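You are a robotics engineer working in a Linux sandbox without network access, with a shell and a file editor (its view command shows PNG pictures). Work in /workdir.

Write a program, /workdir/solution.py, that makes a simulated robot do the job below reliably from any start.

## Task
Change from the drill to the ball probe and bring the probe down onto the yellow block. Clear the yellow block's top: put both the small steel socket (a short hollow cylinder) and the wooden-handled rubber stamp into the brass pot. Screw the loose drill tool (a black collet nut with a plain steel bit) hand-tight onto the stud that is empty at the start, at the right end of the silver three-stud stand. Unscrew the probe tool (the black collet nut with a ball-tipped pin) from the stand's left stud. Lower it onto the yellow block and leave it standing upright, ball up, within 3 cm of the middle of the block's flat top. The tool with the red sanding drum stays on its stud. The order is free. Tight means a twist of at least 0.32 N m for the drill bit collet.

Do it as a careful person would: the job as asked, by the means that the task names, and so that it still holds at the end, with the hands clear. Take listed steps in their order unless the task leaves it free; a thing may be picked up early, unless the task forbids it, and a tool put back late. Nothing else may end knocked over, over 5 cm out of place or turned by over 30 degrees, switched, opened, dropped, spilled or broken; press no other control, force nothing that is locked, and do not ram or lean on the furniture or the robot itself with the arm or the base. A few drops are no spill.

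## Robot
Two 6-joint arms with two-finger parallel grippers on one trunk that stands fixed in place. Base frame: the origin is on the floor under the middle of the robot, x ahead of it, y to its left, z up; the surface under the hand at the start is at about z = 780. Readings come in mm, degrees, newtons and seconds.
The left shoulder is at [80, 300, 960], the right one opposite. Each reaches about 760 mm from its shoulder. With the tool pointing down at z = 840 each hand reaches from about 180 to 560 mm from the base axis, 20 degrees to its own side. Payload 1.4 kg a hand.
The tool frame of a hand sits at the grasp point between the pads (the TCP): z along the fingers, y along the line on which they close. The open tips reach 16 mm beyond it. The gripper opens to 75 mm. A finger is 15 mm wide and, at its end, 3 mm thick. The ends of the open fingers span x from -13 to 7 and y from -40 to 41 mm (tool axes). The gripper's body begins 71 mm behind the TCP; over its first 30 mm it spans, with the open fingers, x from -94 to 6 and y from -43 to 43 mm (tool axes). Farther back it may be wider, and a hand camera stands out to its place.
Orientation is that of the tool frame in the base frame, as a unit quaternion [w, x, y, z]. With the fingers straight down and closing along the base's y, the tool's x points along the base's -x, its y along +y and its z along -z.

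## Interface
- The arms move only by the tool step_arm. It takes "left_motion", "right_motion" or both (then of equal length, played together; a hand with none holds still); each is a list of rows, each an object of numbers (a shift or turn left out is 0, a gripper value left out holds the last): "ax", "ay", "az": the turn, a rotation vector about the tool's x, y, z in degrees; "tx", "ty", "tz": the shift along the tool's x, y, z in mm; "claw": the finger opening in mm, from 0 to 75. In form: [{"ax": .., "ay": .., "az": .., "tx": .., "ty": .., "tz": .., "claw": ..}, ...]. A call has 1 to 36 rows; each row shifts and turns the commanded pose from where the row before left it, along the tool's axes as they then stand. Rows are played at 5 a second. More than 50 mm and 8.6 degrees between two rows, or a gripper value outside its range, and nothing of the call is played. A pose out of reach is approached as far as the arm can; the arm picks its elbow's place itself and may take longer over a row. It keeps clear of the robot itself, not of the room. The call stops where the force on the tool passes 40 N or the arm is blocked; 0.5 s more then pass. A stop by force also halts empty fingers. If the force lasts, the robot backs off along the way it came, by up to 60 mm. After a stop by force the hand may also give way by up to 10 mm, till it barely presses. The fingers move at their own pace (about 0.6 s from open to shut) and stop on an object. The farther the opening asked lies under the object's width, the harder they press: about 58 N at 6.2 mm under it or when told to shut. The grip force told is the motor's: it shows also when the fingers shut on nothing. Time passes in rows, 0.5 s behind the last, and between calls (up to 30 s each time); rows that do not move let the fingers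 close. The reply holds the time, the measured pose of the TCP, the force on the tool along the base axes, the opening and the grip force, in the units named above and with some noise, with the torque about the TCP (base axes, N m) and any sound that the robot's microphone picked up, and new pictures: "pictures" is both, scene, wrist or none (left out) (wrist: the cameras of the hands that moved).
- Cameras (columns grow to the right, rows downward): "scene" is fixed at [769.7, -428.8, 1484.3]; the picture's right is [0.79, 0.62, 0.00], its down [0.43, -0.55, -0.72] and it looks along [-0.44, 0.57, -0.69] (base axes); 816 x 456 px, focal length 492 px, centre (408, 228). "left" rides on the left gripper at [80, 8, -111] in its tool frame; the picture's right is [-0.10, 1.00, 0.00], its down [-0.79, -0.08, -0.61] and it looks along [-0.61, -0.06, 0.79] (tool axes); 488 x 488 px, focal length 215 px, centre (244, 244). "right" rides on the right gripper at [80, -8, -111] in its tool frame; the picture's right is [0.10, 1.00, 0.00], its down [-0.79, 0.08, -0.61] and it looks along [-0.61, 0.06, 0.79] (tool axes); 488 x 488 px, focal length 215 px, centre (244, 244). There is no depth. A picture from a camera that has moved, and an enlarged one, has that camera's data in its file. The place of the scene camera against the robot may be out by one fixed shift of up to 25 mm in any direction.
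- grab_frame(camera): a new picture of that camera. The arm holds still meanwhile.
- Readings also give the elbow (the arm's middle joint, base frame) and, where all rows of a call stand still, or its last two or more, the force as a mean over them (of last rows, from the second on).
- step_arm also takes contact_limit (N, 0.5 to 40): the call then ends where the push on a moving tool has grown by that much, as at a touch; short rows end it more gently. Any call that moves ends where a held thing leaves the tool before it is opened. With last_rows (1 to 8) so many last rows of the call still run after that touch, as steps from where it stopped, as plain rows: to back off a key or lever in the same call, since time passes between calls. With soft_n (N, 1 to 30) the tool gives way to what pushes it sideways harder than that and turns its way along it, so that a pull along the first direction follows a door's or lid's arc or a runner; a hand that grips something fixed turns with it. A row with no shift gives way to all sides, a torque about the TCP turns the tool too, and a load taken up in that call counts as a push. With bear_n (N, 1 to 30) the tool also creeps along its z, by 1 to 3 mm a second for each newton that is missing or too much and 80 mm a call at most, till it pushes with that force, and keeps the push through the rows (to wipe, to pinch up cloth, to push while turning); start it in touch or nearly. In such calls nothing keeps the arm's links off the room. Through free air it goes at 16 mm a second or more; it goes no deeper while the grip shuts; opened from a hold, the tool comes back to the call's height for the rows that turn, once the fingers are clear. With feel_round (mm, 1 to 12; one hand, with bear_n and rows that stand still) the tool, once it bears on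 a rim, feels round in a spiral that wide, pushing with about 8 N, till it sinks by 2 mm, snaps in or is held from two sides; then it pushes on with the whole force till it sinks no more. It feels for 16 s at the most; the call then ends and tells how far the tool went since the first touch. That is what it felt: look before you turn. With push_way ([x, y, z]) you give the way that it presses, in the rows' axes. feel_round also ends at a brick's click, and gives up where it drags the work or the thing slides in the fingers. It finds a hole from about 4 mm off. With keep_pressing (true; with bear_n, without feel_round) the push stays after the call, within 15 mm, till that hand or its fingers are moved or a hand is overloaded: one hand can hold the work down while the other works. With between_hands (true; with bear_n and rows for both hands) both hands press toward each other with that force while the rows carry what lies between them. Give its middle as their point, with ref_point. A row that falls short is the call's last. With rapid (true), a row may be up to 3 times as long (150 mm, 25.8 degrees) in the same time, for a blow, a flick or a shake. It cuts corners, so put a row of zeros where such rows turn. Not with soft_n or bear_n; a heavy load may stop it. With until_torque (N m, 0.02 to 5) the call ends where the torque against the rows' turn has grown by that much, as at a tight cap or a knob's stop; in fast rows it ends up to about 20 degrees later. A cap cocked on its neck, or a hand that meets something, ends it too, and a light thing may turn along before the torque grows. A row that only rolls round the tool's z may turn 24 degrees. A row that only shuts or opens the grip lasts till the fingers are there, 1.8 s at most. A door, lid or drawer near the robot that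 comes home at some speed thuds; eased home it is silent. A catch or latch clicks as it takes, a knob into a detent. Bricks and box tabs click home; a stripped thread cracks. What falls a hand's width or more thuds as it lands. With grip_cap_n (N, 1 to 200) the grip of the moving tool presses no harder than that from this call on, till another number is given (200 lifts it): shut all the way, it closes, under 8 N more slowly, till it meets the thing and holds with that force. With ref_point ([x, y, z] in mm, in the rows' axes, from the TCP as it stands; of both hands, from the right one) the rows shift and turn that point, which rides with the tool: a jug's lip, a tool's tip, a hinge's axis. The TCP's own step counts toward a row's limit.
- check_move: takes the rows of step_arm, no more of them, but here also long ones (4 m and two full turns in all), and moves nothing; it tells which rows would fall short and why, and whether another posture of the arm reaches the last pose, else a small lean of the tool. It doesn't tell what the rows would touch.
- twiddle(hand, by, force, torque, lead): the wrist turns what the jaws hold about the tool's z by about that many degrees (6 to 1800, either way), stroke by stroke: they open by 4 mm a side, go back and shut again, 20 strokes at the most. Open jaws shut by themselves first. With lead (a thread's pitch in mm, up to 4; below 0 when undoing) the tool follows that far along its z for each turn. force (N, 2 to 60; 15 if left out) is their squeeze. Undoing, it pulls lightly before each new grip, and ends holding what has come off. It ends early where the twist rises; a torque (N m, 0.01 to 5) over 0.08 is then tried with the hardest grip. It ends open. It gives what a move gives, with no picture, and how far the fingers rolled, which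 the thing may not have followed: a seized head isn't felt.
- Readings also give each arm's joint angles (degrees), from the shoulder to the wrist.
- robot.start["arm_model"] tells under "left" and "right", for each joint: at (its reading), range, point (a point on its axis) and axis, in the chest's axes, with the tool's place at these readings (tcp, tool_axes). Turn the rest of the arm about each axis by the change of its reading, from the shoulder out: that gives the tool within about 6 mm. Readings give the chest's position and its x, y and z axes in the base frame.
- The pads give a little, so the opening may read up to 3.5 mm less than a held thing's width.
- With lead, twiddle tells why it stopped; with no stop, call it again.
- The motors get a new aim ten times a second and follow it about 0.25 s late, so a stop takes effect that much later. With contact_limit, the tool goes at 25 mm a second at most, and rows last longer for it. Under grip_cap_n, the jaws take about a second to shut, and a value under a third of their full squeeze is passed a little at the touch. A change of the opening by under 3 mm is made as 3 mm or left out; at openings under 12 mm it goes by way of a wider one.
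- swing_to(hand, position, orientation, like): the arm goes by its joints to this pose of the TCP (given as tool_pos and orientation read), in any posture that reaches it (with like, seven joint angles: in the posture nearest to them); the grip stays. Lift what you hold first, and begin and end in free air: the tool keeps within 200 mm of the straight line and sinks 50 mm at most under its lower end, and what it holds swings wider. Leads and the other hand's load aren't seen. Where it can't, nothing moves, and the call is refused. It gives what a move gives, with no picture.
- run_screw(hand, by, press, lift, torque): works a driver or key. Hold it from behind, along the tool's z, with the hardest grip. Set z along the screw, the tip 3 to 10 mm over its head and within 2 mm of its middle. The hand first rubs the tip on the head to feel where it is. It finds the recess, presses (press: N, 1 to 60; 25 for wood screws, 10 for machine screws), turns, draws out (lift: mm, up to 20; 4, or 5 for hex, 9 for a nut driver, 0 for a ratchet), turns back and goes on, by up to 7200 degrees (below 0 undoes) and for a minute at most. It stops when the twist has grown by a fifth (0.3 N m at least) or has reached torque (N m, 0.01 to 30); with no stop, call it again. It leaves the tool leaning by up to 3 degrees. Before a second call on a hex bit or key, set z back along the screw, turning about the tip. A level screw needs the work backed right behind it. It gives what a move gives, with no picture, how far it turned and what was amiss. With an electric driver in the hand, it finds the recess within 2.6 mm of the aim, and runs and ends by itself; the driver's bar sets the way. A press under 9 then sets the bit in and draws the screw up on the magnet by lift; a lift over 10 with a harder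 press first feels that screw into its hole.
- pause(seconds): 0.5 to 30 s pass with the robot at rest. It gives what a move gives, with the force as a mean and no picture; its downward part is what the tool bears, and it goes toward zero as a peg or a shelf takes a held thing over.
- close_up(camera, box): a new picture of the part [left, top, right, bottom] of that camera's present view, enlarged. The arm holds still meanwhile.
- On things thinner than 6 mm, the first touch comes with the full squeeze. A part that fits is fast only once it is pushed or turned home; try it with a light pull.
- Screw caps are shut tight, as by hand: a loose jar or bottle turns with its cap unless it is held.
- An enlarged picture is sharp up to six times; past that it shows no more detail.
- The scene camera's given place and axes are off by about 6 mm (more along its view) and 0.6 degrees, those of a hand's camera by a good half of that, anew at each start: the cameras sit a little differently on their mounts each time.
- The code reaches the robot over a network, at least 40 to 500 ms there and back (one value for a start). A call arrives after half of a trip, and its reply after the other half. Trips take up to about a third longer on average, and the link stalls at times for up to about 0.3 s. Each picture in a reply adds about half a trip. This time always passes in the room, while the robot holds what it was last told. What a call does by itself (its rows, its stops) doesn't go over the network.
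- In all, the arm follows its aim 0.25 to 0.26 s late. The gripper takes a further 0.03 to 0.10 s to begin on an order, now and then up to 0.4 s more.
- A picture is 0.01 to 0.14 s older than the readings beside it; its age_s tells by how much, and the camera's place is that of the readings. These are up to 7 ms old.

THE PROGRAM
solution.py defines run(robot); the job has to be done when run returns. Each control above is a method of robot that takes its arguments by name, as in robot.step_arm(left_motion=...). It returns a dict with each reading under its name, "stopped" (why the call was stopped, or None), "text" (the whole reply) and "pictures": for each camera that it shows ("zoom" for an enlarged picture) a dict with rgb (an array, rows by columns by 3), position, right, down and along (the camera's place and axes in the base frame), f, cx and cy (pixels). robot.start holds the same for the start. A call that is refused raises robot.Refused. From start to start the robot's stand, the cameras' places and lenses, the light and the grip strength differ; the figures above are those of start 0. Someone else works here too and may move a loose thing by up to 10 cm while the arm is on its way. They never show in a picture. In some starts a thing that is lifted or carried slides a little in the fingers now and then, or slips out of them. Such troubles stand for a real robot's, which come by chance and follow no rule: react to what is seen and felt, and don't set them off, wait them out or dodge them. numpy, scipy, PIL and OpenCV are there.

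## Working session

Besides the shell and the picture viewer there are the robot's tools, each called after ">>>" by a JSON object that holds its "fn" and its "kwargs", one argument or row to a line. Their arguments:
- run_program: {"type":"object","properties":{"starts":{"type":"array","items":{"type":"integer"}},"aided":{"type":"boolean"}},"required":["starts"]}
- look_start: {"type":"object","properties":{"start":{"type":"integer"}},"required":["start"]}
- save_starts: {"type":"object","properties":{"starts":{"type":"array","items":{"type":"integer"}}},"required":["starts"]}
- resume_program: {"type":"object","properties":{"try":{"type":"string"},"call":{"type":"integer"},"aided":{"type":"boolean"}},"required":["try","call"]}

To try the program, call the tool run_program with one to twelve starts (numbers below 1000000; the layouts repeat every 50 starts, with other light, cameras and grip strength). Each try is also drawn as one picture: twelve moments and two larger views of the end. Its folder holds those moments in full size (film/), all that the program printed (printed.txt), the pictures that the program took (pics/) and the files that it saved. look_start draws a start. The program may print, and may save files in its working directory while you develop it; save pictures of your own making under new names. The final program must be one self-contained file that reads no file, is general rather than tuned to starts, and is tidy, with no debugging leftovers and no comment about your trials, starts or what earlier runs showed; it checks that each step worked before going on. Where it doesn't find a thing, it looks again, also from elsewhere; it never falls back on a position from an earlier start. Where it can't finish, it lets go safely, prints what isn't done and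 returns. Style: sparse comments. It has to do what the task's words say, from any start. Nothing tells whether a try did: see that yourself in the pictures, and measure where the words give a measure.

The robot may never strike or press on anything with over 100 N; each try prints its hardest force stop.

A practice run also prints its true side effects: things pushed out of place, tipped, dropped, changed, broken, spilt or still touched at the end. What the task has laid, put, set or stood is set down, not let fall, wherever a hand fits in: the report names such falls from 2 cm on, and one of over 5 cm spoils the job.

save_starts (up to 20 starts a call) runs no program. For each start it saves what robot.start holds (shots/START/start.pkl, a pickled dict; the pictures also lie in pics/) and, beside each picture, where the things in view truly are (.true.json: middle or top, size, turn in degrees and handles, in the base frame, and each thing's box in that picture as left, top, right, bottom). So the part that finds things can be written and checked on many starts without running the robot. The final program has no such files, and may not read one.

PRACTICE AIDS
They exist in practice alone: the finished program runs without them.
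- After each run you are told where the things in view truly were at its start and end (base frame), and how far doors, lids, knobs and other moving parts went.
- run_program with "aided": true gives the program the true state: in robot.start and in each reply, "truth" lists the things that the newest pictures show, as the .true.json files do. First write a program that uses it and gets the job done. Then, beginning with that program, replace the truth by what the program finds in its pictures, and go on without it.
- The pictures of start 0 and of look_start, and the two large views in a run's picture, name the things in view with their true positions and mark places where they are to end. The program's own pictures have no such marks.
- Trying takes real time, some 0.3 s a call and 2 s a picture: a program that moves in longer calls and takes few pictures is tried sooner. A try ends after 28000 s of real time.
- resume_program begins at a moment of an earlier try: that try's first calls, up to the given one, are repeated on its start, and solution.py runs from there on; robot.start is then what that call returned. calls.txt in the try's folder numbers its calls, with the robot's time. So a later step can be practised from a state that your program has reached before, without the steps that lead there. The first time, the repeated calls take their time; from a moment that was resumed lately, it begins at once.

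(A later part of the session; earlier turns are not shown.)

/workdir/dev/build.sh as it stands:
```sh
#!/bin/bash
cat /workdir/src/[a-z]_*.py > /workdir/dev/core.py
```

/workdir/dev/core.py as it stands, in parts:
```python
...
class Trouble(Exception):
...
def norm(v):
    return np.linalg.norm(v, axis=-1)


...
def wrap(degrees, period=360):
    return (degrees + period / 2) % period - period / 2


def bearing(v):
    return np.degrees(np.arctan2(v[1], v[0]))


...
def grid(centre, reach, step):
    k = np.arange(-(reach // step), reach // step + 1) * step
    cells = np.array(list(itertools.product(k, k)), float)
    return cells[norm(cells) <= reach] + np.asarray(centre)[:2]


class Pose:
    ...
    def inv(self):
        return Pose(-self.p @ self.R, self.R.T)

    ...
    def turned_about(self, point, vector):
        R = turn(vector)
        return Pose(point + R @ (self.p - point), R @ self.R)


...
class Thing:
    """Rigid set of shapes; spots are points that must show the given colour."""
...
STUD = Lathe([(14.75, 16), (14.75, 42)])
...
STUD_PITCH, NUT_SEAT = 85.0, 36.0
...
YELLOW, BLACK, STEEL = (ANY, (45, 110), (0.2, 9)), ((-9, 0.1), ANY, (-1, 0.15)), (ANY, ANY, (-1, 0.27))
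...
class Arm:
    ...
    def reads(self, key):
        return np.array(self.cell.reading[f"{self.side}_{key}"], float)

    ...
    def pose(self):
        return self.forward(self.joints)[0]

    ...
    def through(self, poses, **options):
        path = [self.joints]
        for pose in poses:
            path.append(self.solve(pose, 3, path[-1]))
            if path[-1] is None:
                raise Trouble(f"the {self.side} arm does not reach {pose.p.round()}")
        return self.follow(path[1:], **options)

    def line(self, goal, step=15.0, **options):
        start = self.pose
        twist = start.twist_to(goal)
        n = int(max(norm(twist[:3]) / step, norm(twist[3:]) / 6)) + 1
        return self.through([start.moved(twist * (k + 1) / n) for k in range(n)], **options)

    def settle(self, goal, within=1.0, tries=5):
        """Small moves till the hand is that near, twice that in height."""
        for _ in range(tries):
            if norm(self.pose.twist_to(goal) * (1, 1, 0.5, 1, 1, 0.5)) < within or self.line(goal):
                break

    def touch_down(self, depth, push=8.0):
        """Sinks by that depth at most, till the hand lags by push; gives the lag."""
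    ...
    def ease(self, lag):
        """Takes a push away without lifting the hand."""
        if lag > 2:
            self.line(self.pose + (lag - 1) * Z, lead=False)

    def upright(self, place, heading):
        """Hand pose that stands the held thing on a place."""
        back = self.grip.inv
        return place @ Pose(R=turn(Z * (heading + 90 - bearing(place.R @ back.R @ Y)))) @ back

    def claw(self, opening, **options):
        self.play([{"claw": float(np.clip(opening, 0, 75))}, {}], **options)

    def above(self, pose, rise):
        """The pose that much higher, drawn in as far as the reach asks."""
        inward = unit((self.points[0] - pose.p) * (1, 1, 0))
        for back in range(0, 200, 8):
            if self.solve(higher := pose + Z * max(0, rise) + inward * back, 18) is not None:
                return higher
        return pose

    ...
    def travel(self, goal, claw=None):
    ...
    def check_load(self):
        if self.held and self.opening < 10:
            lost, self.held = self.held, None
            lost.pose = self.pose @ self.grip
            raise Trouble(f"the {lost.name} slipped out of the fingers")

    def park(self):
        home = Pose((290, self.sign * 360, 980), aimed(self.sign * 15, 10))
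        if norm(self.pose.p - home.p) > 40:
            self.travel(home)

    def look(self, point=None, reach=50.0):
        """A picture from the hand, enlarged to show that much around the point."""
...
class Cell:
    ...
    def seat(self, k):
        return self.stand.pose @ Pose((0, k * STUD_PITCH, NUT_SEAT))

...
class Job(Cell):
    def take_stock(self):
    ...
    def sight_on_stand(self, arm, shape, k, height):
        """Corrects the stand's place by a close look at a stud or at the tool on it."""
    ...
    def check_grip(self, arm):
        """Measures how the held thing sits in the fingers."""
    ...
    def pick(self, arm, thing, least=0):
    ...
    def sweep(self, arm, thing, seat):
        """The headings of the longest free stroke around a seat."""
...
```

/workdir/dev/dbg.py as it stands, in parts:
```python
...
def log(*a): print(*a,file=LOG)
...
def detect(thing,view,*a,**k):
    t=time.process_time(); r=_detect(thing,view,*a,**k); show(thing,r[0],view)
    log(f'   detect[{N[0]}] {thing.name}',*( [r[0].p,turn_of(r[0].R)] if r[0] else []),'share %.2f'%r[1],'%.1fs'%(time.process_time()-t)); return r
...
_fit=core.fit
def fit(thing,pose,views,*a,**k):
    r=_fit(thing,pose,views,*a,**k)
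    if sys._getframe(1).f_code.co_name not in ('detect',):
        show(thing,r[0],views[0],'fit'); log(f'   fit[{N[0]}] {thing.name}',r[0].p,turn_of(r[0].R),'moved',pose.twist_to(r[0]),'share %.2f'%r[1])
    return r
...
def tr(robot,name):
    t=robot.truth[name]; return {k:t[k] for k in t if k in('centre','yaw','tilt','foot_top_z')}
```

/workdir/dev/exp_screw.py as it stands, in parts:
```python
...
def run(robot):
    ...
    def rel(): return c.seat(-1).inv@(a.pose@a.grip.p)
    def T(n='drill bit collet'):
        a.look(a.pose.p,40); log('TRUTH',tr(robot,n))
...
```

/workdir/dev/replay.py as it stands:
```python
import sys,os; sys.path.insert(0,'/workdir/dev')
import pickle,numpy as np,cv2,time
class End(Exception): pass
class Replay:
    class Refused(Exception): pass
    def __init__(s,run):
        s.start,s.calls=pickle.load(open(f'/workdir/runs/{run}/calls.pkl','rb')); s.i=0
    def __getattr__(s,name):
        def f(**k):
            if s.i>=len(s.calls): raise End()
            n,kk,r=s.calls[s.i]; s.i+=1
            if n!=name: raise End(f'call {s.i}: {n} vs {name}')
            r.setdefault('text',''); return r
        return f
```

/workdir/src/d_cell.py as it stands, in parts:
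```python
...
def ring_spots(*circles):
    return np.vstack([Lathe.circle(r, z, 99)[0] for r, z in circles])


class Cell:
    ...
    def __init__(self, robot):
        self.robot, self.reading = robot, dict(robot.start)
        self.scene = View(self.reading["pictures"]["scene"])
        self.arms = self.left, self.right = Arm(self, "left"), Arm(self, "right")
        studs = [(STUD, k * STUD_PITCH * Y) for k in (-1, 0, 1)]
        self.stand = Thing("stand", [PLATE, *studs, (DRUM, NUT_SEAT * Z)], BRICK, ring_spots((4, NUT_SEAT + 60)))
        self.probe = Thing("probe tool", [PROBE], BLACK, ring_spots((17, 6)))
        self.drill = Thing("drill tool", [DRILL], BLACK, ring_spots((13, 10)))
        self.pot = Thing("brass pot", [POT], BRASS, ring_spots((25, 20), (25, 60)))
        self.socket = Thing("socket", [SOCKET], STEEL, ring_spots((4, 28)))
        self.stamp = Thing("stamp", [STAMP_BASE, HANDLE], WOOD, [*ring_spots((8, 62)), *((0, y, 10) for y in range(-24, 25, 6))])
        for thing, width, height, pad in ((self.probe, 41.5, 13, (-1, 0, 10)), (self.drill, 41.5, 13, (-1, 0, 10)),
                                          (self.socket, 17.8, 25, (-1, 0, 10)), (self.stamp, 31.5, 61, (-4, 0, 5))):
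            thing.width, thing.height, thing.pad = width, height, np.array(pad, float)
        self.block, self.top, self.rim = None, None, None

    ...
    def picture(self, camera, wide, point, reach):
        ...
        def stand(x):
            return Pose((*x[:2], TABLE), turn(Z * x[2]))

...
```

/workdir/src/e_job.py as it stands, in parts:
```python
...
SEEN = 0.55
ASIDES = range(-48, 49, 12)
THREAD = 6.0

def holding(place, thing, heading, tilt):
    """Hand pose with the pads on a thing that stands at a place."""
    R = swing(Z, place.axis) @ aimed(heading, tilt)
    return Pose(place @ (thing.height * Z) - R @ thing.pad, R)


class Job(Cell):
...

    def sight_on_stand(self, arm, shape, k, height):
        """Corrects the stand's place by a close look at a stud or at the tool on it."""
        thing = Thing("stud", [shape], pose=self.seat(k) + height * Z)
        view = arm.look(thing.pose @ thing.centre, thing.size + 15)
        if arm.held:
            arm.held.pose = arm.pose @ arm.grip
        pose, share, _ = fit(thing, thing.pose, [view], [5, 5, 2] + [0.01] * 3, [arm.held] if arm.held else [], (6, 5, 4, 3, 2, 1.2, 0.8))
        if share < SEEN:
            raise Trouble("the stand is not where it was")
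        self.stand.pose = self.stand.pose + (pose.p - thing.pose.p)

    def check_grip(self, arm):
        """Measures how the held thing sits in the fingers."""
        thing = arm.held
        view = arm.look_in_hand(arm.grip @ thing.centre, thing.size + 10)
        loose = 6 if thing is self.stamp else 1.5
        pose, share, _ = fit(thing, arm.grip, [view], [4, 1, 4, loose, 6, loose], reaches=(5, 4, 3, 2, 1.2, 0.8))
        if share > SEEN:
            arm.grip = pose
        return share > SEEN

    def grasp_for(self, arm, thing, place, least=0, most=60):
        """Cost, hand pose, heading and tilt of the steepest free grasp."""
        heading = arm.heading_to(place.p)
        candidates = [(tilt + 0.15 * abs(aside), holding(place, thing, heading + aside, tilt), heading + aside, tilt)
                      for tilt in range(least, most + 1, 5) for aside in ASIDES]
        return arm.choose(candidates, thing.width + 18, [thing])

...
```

View /workdir/pics/v.jpg

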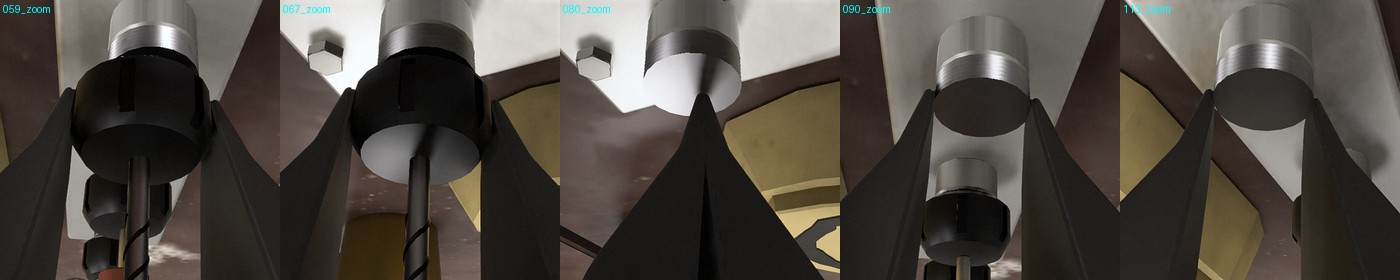

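```bash
cd /workdir; cat >> dev/dbg.py <<'E'
def save(c,name):
    r,c.robot=c.robot,None; rd=c.reading; c.reading={k:v for k,v in rd.items() if k!='pictures'}
    pickle.dump(c,open(f'{name}.pkl','wb')); c.robot,c.reading=r,rd; log('SAVED',name,'after call',getattr(r,'n',None))
def load(path,robot):
    c=pickle.load(open(path,'rb')); c.robot=robot; c.reading.update(robot.start); return c
E
cat > dev/p.py <<'E'
import os; os.chdir('/tmp')
from replay import *; from dbg import *
r=Replay('012_start1'); r.calls=r.calls[:48]
c=Job(r); c.take_stock(); a=c.right; d=c.drill
c.pick(a,d,20)
H=c.sweep(a,d,c.seat(-1))
def at(h,z): return a.upright(c.seat(-1)+z*Z,h)
a.travel(at(H[-1],32)); a.settle(at(H[-1],24),2); c.check_grip(a); c.sight_on_stand(a,STUD,-1,-NUT_SEAT)
a.line(at(H[-1],14),5); a.settle(at(H[-1],12),0.8); print(r.i,H[-1]); c.H=H; save(c,'/workdir/dev/st48')
E
cd dev; python3 p.py; cd ..; cat > solution.py <<'E'
import sys; sys.path.insert(0,'/workdir/dev')
from dbg import *
@wrap_run
def run(robot):
    c=load('/workdir/dev/st48.pkl',robot); a=c.right; d=c.drill; H=c.H
    def at(h,z,o=0*Z): return a.upright(c.seat(-1)+z*Z+o,h)
    def rel(): return c.seat(-1).inv@(a.pose@a.grip.p)
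    def T():
        v=a.look(c.seat(-1).p,32); d.pose=a.pose@a.grip
        p=core._fit(d,d.pose,[v],[3,3,.3,1,1,.01])[0] if 0 else _fit(d,d.pose,[v],[3,3,.3,1,1,.01])[0]; d.pose=p
        th=Thing('s',[STUD],pose=c.seat(-1)+-36*Z); s=_fit(th,Pose((*th.pose.p[:2],p.p[2]-42)),[v],[3,3,.1,.01,.01,.01],[d])[0]
        t=robot.truth['drill bit collet']; return f"seen {(p.p-s.p)[:2]} truth {np.subtract(t['centre'],(500,-5,859))} tilt {t['tilt']} yaw {t['yaw']}"
    from dbg import _fit
    for o in ((0,0),(1.5,0),(-1.5,0),(0,1.5),(0,-1.5),(2.5,0),(0,-2.5),(-3,0)):
        o=np.r_[o,0]; h=H[-4]
        a.line(at(h,11,o),5); a.settle(at(h,8.5,o),0.8,6); r0=rel()
        lag=a.touch_down(8,6); log('X target',o,'before',r0,'down',rel(),'lag %.1f'%lag,T())
        for k in range(3):
            p=a.pose; a.through([p.turned_about(p@a.grip.p,-Z*7*j) for j in (1,2)]); log('X   turned',rel())
        log('X  ',T())
        z=rel()[2]; a.line(a.pose+(lag+10)*Z,6); up=rel()[2]-z; log('X   pulled %.1f'%up,rel())
        if up<4:
            for k in range(8):
                p=a.pose; a.through([p.turned_about(p@a.grip.p,Z*5*j) for j in (1,2)]); log('X   back',(k+1)*10,rel())
                if rel()[2]-z>4: break
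E
```

```text
48 89.51286864083663
```

>>> {"fn": "resume_program", "kwargs": {
  "try": "012_start1",
  "call": 48,
  "aided": true
}}

```text
start 1: the program ran to its end; ended at 199 s after 136 calls; force stops 0; side effects: drill collet is still touched; picture: runs/013_start1/film.png
truly, at the start (base frame, mm): socket middle [680.0, 144.0, 852.0], turned -90.0 degrees; brass oil pot middle [700.0, -120.0, 820.0], turned -90.0 degrees; rubber stamp middle [680.0, 78.0, 872.0], turned -90.0 degrees; right collet stud middle [500.0, -5.0, 809.0], turned -90.0 degrees; left collet stud middle [500.0, 165.0, 809.0], turned -90.0 degrees; ball probe collet middle [500.0, 165.0, 853.0], turned -90.0 degrees; yellow block top top [680.0, 110.0, 835.0], turned 0.0 degrees; sanding block middle [480.0, 480.0, 795.0], turned -80.0 degrees; sanding drum collet middle [500.0, 80.0, 853.0], turned -90.0 degrees; drill bit collet middle [590.0, -110.0, 817.0], turned -90.0 degrees; small yellow block middle [678.0, 110.0, 813.0], turned 0.0 degrees; sponge middle [480.0, 630.0, 796.0]; index card middle [610.0, 640.0, 781.0], turned -95.0 degrees
truly, at the end (base frame, mm): socket middle [680.0, 144.0, 852.0], turned -90.0 degrees; brass oil pot middle [700.0, -120.0, 820.0], turned -90.0 degrees; rubber stamp middle [680.0, 78.0, 872.0], turned -90.0 degrees; right collet stud middle [500.0, -5.0, 809.0], turned -90.0 degrees; left collet stud middle [500.0, 165.0, 809.0], turned -90.0 degrees; ball probe collet middle [500.0, 165.0, 853.0], turned -90.0 degrees; yellow block top top [680.0, 110.0, 835.0], turned 0.0 degrees; drill bit collet middle [498.0, -4.0, 869.0], turned -29.0 degrees; sanding drum collet middle [500.0, 80.0, 853.0], turned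 -90.0 degrees; small yellow block middle [678.0, 110.0, 813.0], turned 0.0 degrees; sanding block middle [480.0, 480.0, 795.0], turned -80.0 degrees; sponge middle [480.0, 630.0, 796.0]
```

```bash
cd /workdir/runs; grep -h -E "^X|Error|Trouble" $(ls -d 0* | tail -1)/log.txt
```

```text
X target [0 0 0] before [-1.5 -0.4  7. ] down [-1.1  0.4  6.3] lag 7.2 seen [-0.6 -0.6] truth [0. 0. 0.] tilt 0 yaw -44.0
X   turned [-1.4  0.   6.7]
X   turned [-1.2 -0.3  6.6]
X   turned [-1.9  0.2  5.6]
X   seen [-0.9 -0.4] truth [0. 0. 0.] tilt 0 yaw -86.0
X   pulled 2.6 [-1.8 -0.5  8.1]
X   back 10 [-0.5 -1.7  7.9]
X   back 20 [-0.7 -1.7  7.2]
X   back 30 [-0.8 -1.3  7.4]
X   back 40 [-1.  -1.5  7. ]
X   back 50 [-0.3 -1.7  7.5]
X   back 60 [ 2.4 -0.1 12.7]
X target [1.5 0.  0. ] before [ 0.1 -1.3  8. ] down [3.5 0.8 5.3] lag 9.2 seen [3.8 1.4] truth [4. 2. 0.] tilt 1 yaw -44.0
X   turned [ 4.  -0.6  6.2]
X   turned [ 4.9 -0.6  6.6]
X   turned [ 3.4 -0.5  5.6]
X   seen [ 5.5 -1.7] truth [ 5. -1.  0.] tilt 2 yaw -86.0
X   pulled 12.7 [ 1.  -0.3 18.3]
X target [-1.5  0.   0. ] before [-2.   1.2  8.2] down [-1.7  1.3  6.6] lag 6.4 seen [-1.1 -0.7] truth [0. 0. 0.] tilt 0 yaw -39.0
X   turned [-1.1  1.4  7.7]
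X   turned [-0.9  0.3  7.2]
X   turned [-1.8  0.9  6.7]
X   seen [-1.2 -0.6] truth [0. 0. 0.] tilt 0 yaw -81.0
X   pulled 2.2 [-1.9  0.5  8.8]
X   back 10 [-1.  -0.4  8.3]
X   back 20 [-0.8 -0.9  7.5]
X   back 30 [-4.9 -3.6 10.2]
X   back 40 [-5.7 -3.1 16.9]
X target [0.  1.5 0. ] before [-0.3 -0.3  8.3] down [-0.3  0.2  6.6] lag 6.3 seen [-0.5 -0.4] truth [0. 0. 0.] tilt 1 yaw -39.0
X   turned [-1.1  1.9  7.7]
X   turned [-1.3  1.4  7.4]
X   turned [-1.4  1.1  6.5]
X   seen [-1.2 -0.6] truth [0. 0. 0.] tilt 0 yaw -81.0
X   pulled 2.2 [-1.4  1.1  8.7]
X   back 10 [-1.1  0.4  8. ]
X   back 20 [-0.4 -0.8  7.6]
X   back 30 [ 1.3  2.1 13.7]
X target [ 0.  -1.5  0. ] before [ 0.2 -1.8  7.9] down [ 0.9 -1.5  6.5] lag 6.6 seen [-0.4 -0.8] truth [0. 0. 0.] tilt 0 yaw -39.0
X   turned [ 0.6 -0.8  7.6]
X   turned [-0.3 -0.8  7. ]
X   turned [-0.6 -0.5  6.4]
X   seen [-1.2 -0.6] truth [0. 0. 0.] tilt 0 yaw -80.0
X   pulled 1.9 [-0.5 -1.3  8.3]
X   back 10 [ 0.5 -1.5  9.1]
X   back 20 [ 0.  -1.7  7.8]
X   back 30 [-0.2 -2.2 11.3]
X target [2.5 0.  0. ] before [ 0.8 -2.2  7.8] down [ 2.8 -1.   6.7] lag 6.8 seen [ 2.9 -1.6] truth [ 3. -1.  0.] tilt 0 yaw -39.0
X   turned [ 2.9 -1.9  7.4]
X   turned [ 2.  -3.   7.4]
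X   turned [ 1.3 -1.9  6.6]
X   seen [ 1.6 -3.3] truth [ 3. -3.  0.] tilt 1 yaw -81.0
X   pulled 11.0 [ 0.9 -2.2 17.6]
X target [ 0.  -2.5  0. ] before [ 0.3 -2.9  7.9] down [ 1.5 -2.2  6.6] lag 6.6 seen [ 1.5 -2.5] truth [ 2. -2.  0.] tilt 1 yaw -39.0
X   turned [ 1.4 -2.9  7.3]
X   turned [ 1.3 -4.4  7.2]
X   turned [ 0.8 -4.1  6.5]
X   seen [ 1.1 -5.6] truth [ 2. -5.  0.] tilt 0 yaw -81.0
X   pulled 11.2 [-1.5 -4.7 17.7]
X target [-3  0  0] before [-1.2  1.2  8. ] down [-1.7  1.8  6.5] lag 6.5 seen [-0.5 -0.5] truth [0. 0. 0.] tilt 0 yaw -37.0
X   turned [-1.3  1.6  7.3]
X   turned [-1.4  1.5  7.4]
X   turned [-1.7  1.2  6.4]
X   seen [-1.  -0.6] truth [0. 0. 0.] tilt 0 yaw -79.0
X   pulled 2.2 [-1.8  0.8  8.6]
X   back 10 [-0.5 -0.2  8.6]
X   back 20 [-1.5  0.8  7.9]
X   back 30 [-1.7  1.1  8. ]
X   back 40 [-1.2  0.5  8.1]
X   back 50 [-2.1  0.8 18. ]
```

```bash
cd /workdir; python3 - <<'E'
s=open('src/e_job.py').read()
a=s.index('    def sight_on_stand'); b=s.index('    def check_grip')
s=s[:a]+'''    def sight_on_stand(self, arm, thing, place):
        """Corrects the stand's place by a close look at a stud or at the tool on it."""
        view = arm.look(place @ thing.centre, thing.size + 18)
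        if arm.held:
            arm.held.pose = arm.pose @ arm.grip
        places = place @ np.pad(grid((0, 0), 14, 1.5), ((0, 0), (0, 1)))
        pose, share, _ = detect(thing, view, places, [place.R], 2, [5, 5, 2] + [0.01] * 3, [arm.held] if arm.held else [])
        if share < SEEN:
            raise Trouble(f"the {thing.name} does not show on the stand")
        self.stand.pose = self.stand.pose + (pose.p - place.p)

    def offset_on_stud(self, arm):
        """How far the held nut, resting on the right stud, is off its middle; both are measured in one picture."""
        view = arm.look(self.seat(-1).p, 32)
        self.drill.pose = fit(self.drill, arm.pose @ arm.grip, [view], [3, 3, 0.3, 1, 1, 0.01])[0]
        arm.grip = arm.pose.inv @ self.drill.pose
        guess = Pose((*self.seat(-1).p[:2], self.drill.pose.p[2] - THREAD), self.stand.pose.R)
        seat = fit(self.stud, guess, [view], [3, 3, 0.1] + [0.01] * 3, [self.drill])[0]
        self.stand.pose = self.stand.pose + (seat.p - self.seat(-1).p)
        return (self.drill.pose.p - seat.p) * (1, 1, 0)

'''+s[b:]
s=s.replace("THREAD = 6.0","THREAD = 5.5")
s+='''
    def lifts(self, arm, by):
        """Pulls lightly and tells whether the held nut comes along; if not, the pull is taken away again."""
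        before = arm.pose.p[2]
        arm.line(arm.pose + by * Z, 6)
        risen = arm.pose.p[2] - before
        if risen < 6.5:
            arm.line(arm.pose + (1 - by) * Z)
        return risen >= 6.5

    def start_thread(self, arm, headings):
        """Sets the nut on the stud and turns it till it holds against a pull."""
        def at(heading, height):
            return arm.upright(self.seat(-1) + height * Z, heading)

        arm.travel(at(headings[0], 32))
        arm.settle(at(headings[0], 24), 2.5)
        self.check_grip(arm)
        self.sight_on_stand(arm, self.stud, self.seat(-1))
        for _ in range(8):
            arm.line(at(headings[0], THREAD + 5), 5)
            arm.settle(at(headings[0], THREAD + 3), 1.2, 4)
            lag = arm.touch_down(10, 6)
            arm.check_load()
            for _ in range(3):
                offset = self.offset_on_stud(arm)
                if norm(offset) < 1.2 or norm(offset) > 5:
                    break
                arm.line(arm.pose + -offset)
            if norm(offset) < 2:
                arm.through([at(heading, THREAD) for heading in headings[1:9]])
                if not self.lifts(arm, lag + 10):
                    arm.ease(lag)
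                    return
            arm.line(arm.pose + (lag + 6) * Z)
        raise Trouble("the nut did not catch the thread")
'''
open('src/e_job.py','w').write(s)
s=open('src/d_cell.py').read()
s=s.replace('''        self.probe = Thing(''','''        self.stud = Thing("stud", [(STUD, -NUT_SEAT * Z)], STEEL, ring_spots((8, -14)))
        self.probe = Thing(''')
open('src/d_cell.py','w').write(s)
E
dev/build.sh
cat > solution.py <<'E'
import sys; sys.path.insert(0,'/workdir/dev')
from dbg import *
@wrap_run
def run(robot):
    c=Job(robot); c.take_stock(); a=c.right; d=c.drill
    c.pick(a,d,20)
    H=c.sweep(a,d,c.seat(-1))
    def at(h,z): return a.upright(c.seat(-1)+z*Z,h)
    def rel(): return c.seat(-1).inv@(a.pose@a.grip.p)
    def T(n='drill bit collet'):
        a.look(a.pose.p,40); log('X TRUTH',tr(robot,n))
    def FM(): return f"Fz {a.reads('contact_force')[2]} Mz {a.reads('moment')[2]}"
    c.start_thread(a,H[::-1]); log('X rel',rel()); save(c,'started')
    for s in range(16):
        z=max(0,5.2-s*.6); hh=bearing(a.pose.R@Y)-90
        st=a.through([at(h,z) for h in H[::-1] if h<hh-4],until_torque=0.25); log('X rel',rel(),st,FM(),wrap(hh+90-bearing(a.pose.R@Y)))
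        if st: break
        a.claw(56); a.through([at(h,z-0.6) for h in H[1:]]); a.settle(at(H[-1],z-0.6),2,2); a.claw(0)
    T(); save(c,'tight')
    a.claw(56); hh=bearing(a.pose.R@Y)-90; a.through([at(h,z) for h in H if h>hh]+[at(H[-1],z)]); a.settle(at(H[-1],z),1.5,2); a.claw(0)
    h0=bearing(a.pose.R@Y)
    for i in range(24):
        p=a.pose; a.through([p.turned_about(p@a.grip.p,-2*Z)]); log('X turned %.1f'%wrap(h0-bearing(a.pose.R@Y)),FM())
    T()
    a.claw(56); a.line(a.above(a.pose,80)); a.held=None; d.pose=c.seat(-1); a.park()
    a=c.left; d=c.probe; sk,stp=c.socket.pose,c.stamp.pose; c.socket.pose=c.stamp.pose=None
    plan=c.grasp_for(a,d,c.top,20); c.socket.pose,c.stamp.pose=sk,stp
    a.grip=holding(Pose(),d,0,plan[3]).inv; H=c.sweep(a,d,c.seat(1)); log('X',plan[2:],np.array(H))
    def at(h,z): return a.upright(c.seat(1)+z*Z,h)
    def rel(): return c.seat(1).inv@(a.pose@a.grip.p)
    a.travel(a.above(at(H[0],0),90),64); c.sight_on_stand(a,d,c.seat(1)); a.line(at(H[0],14),10); c.sight_on_stand(a,d,c.seat(1)); a.line(at(H[0],0),5); a.settle(at(H[0],0),1.5); a.claw(0)
    h0=bearing(a.pose.R@Y)
    for i in range(6):
        p=a.pose; a.through([p.turned_about(p@a.grip.p,2*Z)]); log('X turned %.1f'%wrap(h0-bearing(a.pose.R@Y)),FM())
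    for s in range(16):
        z=rel()[2]
        a.through([at(h,z) for h in H[(2 if s==0 else 1):]]); log('X rel',rel(),FM())
        if c.lifts(a,12): break
        a.claw(56); a.through([at(h,s*.6+.6) for h in H[-2::-1]]); a.settle(at(H[0],s*.6+.6),2,2); a.claw(0)
    T('ball probe collet')
E
```

```text
(no output)
```

>>> {"fn": "run_program", "kwargs": {
  "starts": [1],
  "aided": true
}}

```text
start 1: the program ran to its end; ended at 471 s after 265 calls; force stops 0; side effects: probe collet tipped; probe collet on the floor; probe collet was dropped, not set down; picture: runs/014_start1/film.png
truly, at the start (base frame, mm): socket middle [680.0, 144.0, 852.0], turned -90.0 degrees; brass oil pot middle [700.0, -120.0, 820.0], turned -90.0 degrees; rubber stamp middle [680.0, 78.0, 872.0], turned -90.0 degrees; right collet stud middle [500.0, -5.0, 809.0], turned -90.0 degrees; left collet stud middle [500.0, 165.0, 809.0], turned -90.0 degrees; ball probe collet middle [500.0, 165.0, 853.0], turned -90.0 degrees; yellow block top top [680.0, 110.0, 835.0], turned 0.0 degrees; sanding block middle [480.0, 480.0, 795.0], turned -80.0 degrees; sanding drum collet middle [500.0, 80.0, 853.0], turned -90.0 degrees; drill bit collet middle [590.0, -110.0, 817.0], turned -90.0 degrees; small yellow block middle [678.0, 110.0, 813.0], turned 0.0 degrees; sponge middle [480.0, 630.0, 796.0]; index card middle [610.0, 640.0, 781.0], turned -95.0 degrees
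truly, at the end (base frame, mm): socket middle [680.0, 144.0, 852.0], turned -90.0 degrees; brass oil pot middle [700.0, -120.0, 820.0], turned -90.0 degrees; rubber stamp middle [680.0, 78.0, 872.0], turned -90.0 degrees; right collet stud middle [500.0, -5.0, 809.0], turned -90.0 degrees; left collet stud middle [500.0, 165.0, 809.0], turned -90.0 degrees; ball probe collet middle [390.0, 46.0, 14.0], turned -79.0 degrees; yellow block top top [680.0, 110.0, 835.0], turned 0.0 degrees; sanding drum collet middle [500.0, 80.0, 853.0], turned -90.0 degrees; drill bit collet middle [500.0, -5.0, 853.0], turned -17.0 degrees; small yellow block middle [678.0, 110.0, 813.0], turned 0.0 degrees; sanding block middle [480.0, 480.0, 795.0], turned -80.0 degrees
```

```bash
cd /workdir/runs; grep -h -E "^X|Error|Trouble|SAVED|crack|sound|heard" $(ls -d 0* | tail -1)/log.txt | cut -c1-200
```

```text
X rel [-1.1 -1.5  6.3]
SAVED started after call 55
X rel [-0.8 -0.9  5.8] None Fz -3.6 Mz 0.12 56.33829177149107
X rel [ 1.8 -1.9  5.2] None Fz -0.7 Mz 0.1 120.2240321270225
X rel [ 2.2 -2.4  3.3] None Fz 0.9 Mz 0.12 120.44970820399328
X rel [ 0.6 -1.5  3.3] None Fz -0.4 Mz 0.1 119.76178847037374
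X rel [ 2.2 -2.1  1.5] None Fz 0.1 Mz 0.13 120.50210120622302
X rel [ 1.2 -1.8  1.8] None Fz -1.1 Mz 0.11 120.71154268313569
X rel [ 2.2 -1.9  1.7] None Fz 0.7 Mz 0.11 120.11230843300666
X rel [ 2.4 -2.3  1.7] None Fz -0.4 Mz 0.13 119.73374441614595
X rel [ 0.9 -1.9 -1.4] None Fz -2.5 Mz 0.15 119.48980542702719
X rel [-0.5 -0.8 -4.3] None Fz 0.0 Mz 0.07 120.5694453944364
X rel [ 1.3 -2.  -0.4] None Fz 0.3 Mz 0.1 119.76789898680954
X rel [ 2.5 -1.8 -1.2] stopped in row 14 (right hand): the torque grew by the amount asked; the commanded pose is now the measured one Fz 2.1 Mz -0.28 102.0657990226976
X TRUTH {'centre': [500.0, -5.0, 853.0], 'yaw': -3.0, 'tilt': 0, 'foot_top_z': [816.0, 890.0]}
SAVED tight after call 107
X turned 0.5 Fz 0.1 Mz 0.5
X turned 1.6 Fz 2.2 Mz 0.46
X turned 3.5 Fz 0.5 Mz 0.58
X turned 5.5 Fz 2.2 Mz 0.62
X turned 6.7 Fz 0.7 Mz 0.58
X turned 8.8 Fz 0.3 Mz 0.67
X turned 10.9 Fz 0.1 Mz 0.67
X turned 12.8 Fz 1.0 Mz 0.71
X turned 14.0 Fz 1.6 Mz 0.85
X turned 14.9 Fz 0.9 Mz 0.95
X turned 17.0 Fz 1.5 Mz 0.96
X turned 19.3 Fz 1.5 Mz 0.93
X turned 22.8 Fz 1.4 Mz 0.59
X turned 24.8 Fz 1.3 Mz 0.67
X turned 26.0 Fz -0.8 Mz 0.7
X turned 27.5 Fz 0.8 Mz 0.83
X turned 28.9 Fz 1.4 Mz 0.87
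X turned 30.1 Fz 0.8 Mz 1.0
X turned 31.5 Fz 0.6 Mz 1.21
X turned 34.0 Fz 1.4 Mz 1.13
X turned 35.5 Fz 0.1 Mz 1.14
X turned 37.5 Fz -1.4 Mz 1.12
X turned 39.4 Fz -0.2 Mz 1.17
X turned 41.5 Fz -1.8 Mz 1.11
X TRUTH {'centre': [500.0, -5.0, 853.0], 'yaw': -17.0, 'tilt': 0, 'foot_top_z': [816.0, 890.0]}
X (np.float64(-17.52159152692737), 45) [-97.5 -89.5 -81.5 -73.5 -65.5 -57.5 -49.5 -41.5 -33.5 -25.5 -17.5  -9.5  -1.5   6.5  14.5  22.5]
X turned -1.3 Fz 0.5 Mz -0.61
X turned -3.1 Fz 0.1 Mz -0.62
X turned -5.1 Fz 0.2 Mz -0.65
X turned -6.8 Fz 0.3 Mz -0.51
X turned -8.9 Fz -1.9 Mz -0.52
X turned -10.5 Fz -0.3 Mz -0.45
X rel [ 3.9  6.1 -3. ] Fz -0.3 Mz -0.12
X rel [ 5.5  6.5 -2.7] Fz 0.5 Mz -0.12
X rel [ 4.9  6.2 -5.9] Fz -0.1 Mz -0.17
X rel [ 4.9  6.5 -3.3] Fz 0.7 Mz -0.11
X rel [ 4.4  5.9 -0.5] Fz 0.3 Mz -0.1
X rel [ 4.4  6.2 -3.2] Fz -0.3 Mz -0.09
X rel [4.6 6.2 0.4] Fz -0.7 Mz -0.11
X rel [ 4.9  6.1 -3.4] Fz 0.0 Mz -0.13
X rel [5.3 6.3 3.1] Fz -0.1 Mz -0.08
X rel [5.5 6.5 2.8] Fz -2.0 Mz -0.09
X rel [4.2 6.  1.5] Fz 0.5 Mz -0.11
X rel [5.3 6.5 2.7] Fz -1.4 Mz -0.13
X rel [-2.2  0.9  4.5] Fz -0.7 Mz -0.07
#256 t=460.5 step_arm l n=16   p=[503.4, 168.5, 841.3] F=[-9.6, -1.8, 0.7] M=[0.02, -0.03, 0.02] w=55.8 g=0.1 heard: thud, thud
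X rel [-2.1 -0.9  8.6] Fz 0.6 Mz -0.07
X TRUTH {'centre': [390.0, 46.0, 14.0], 'yaw': -79.0, 'tilt': 107, 'foot_top_z': [-25.0, 53.0]}
```

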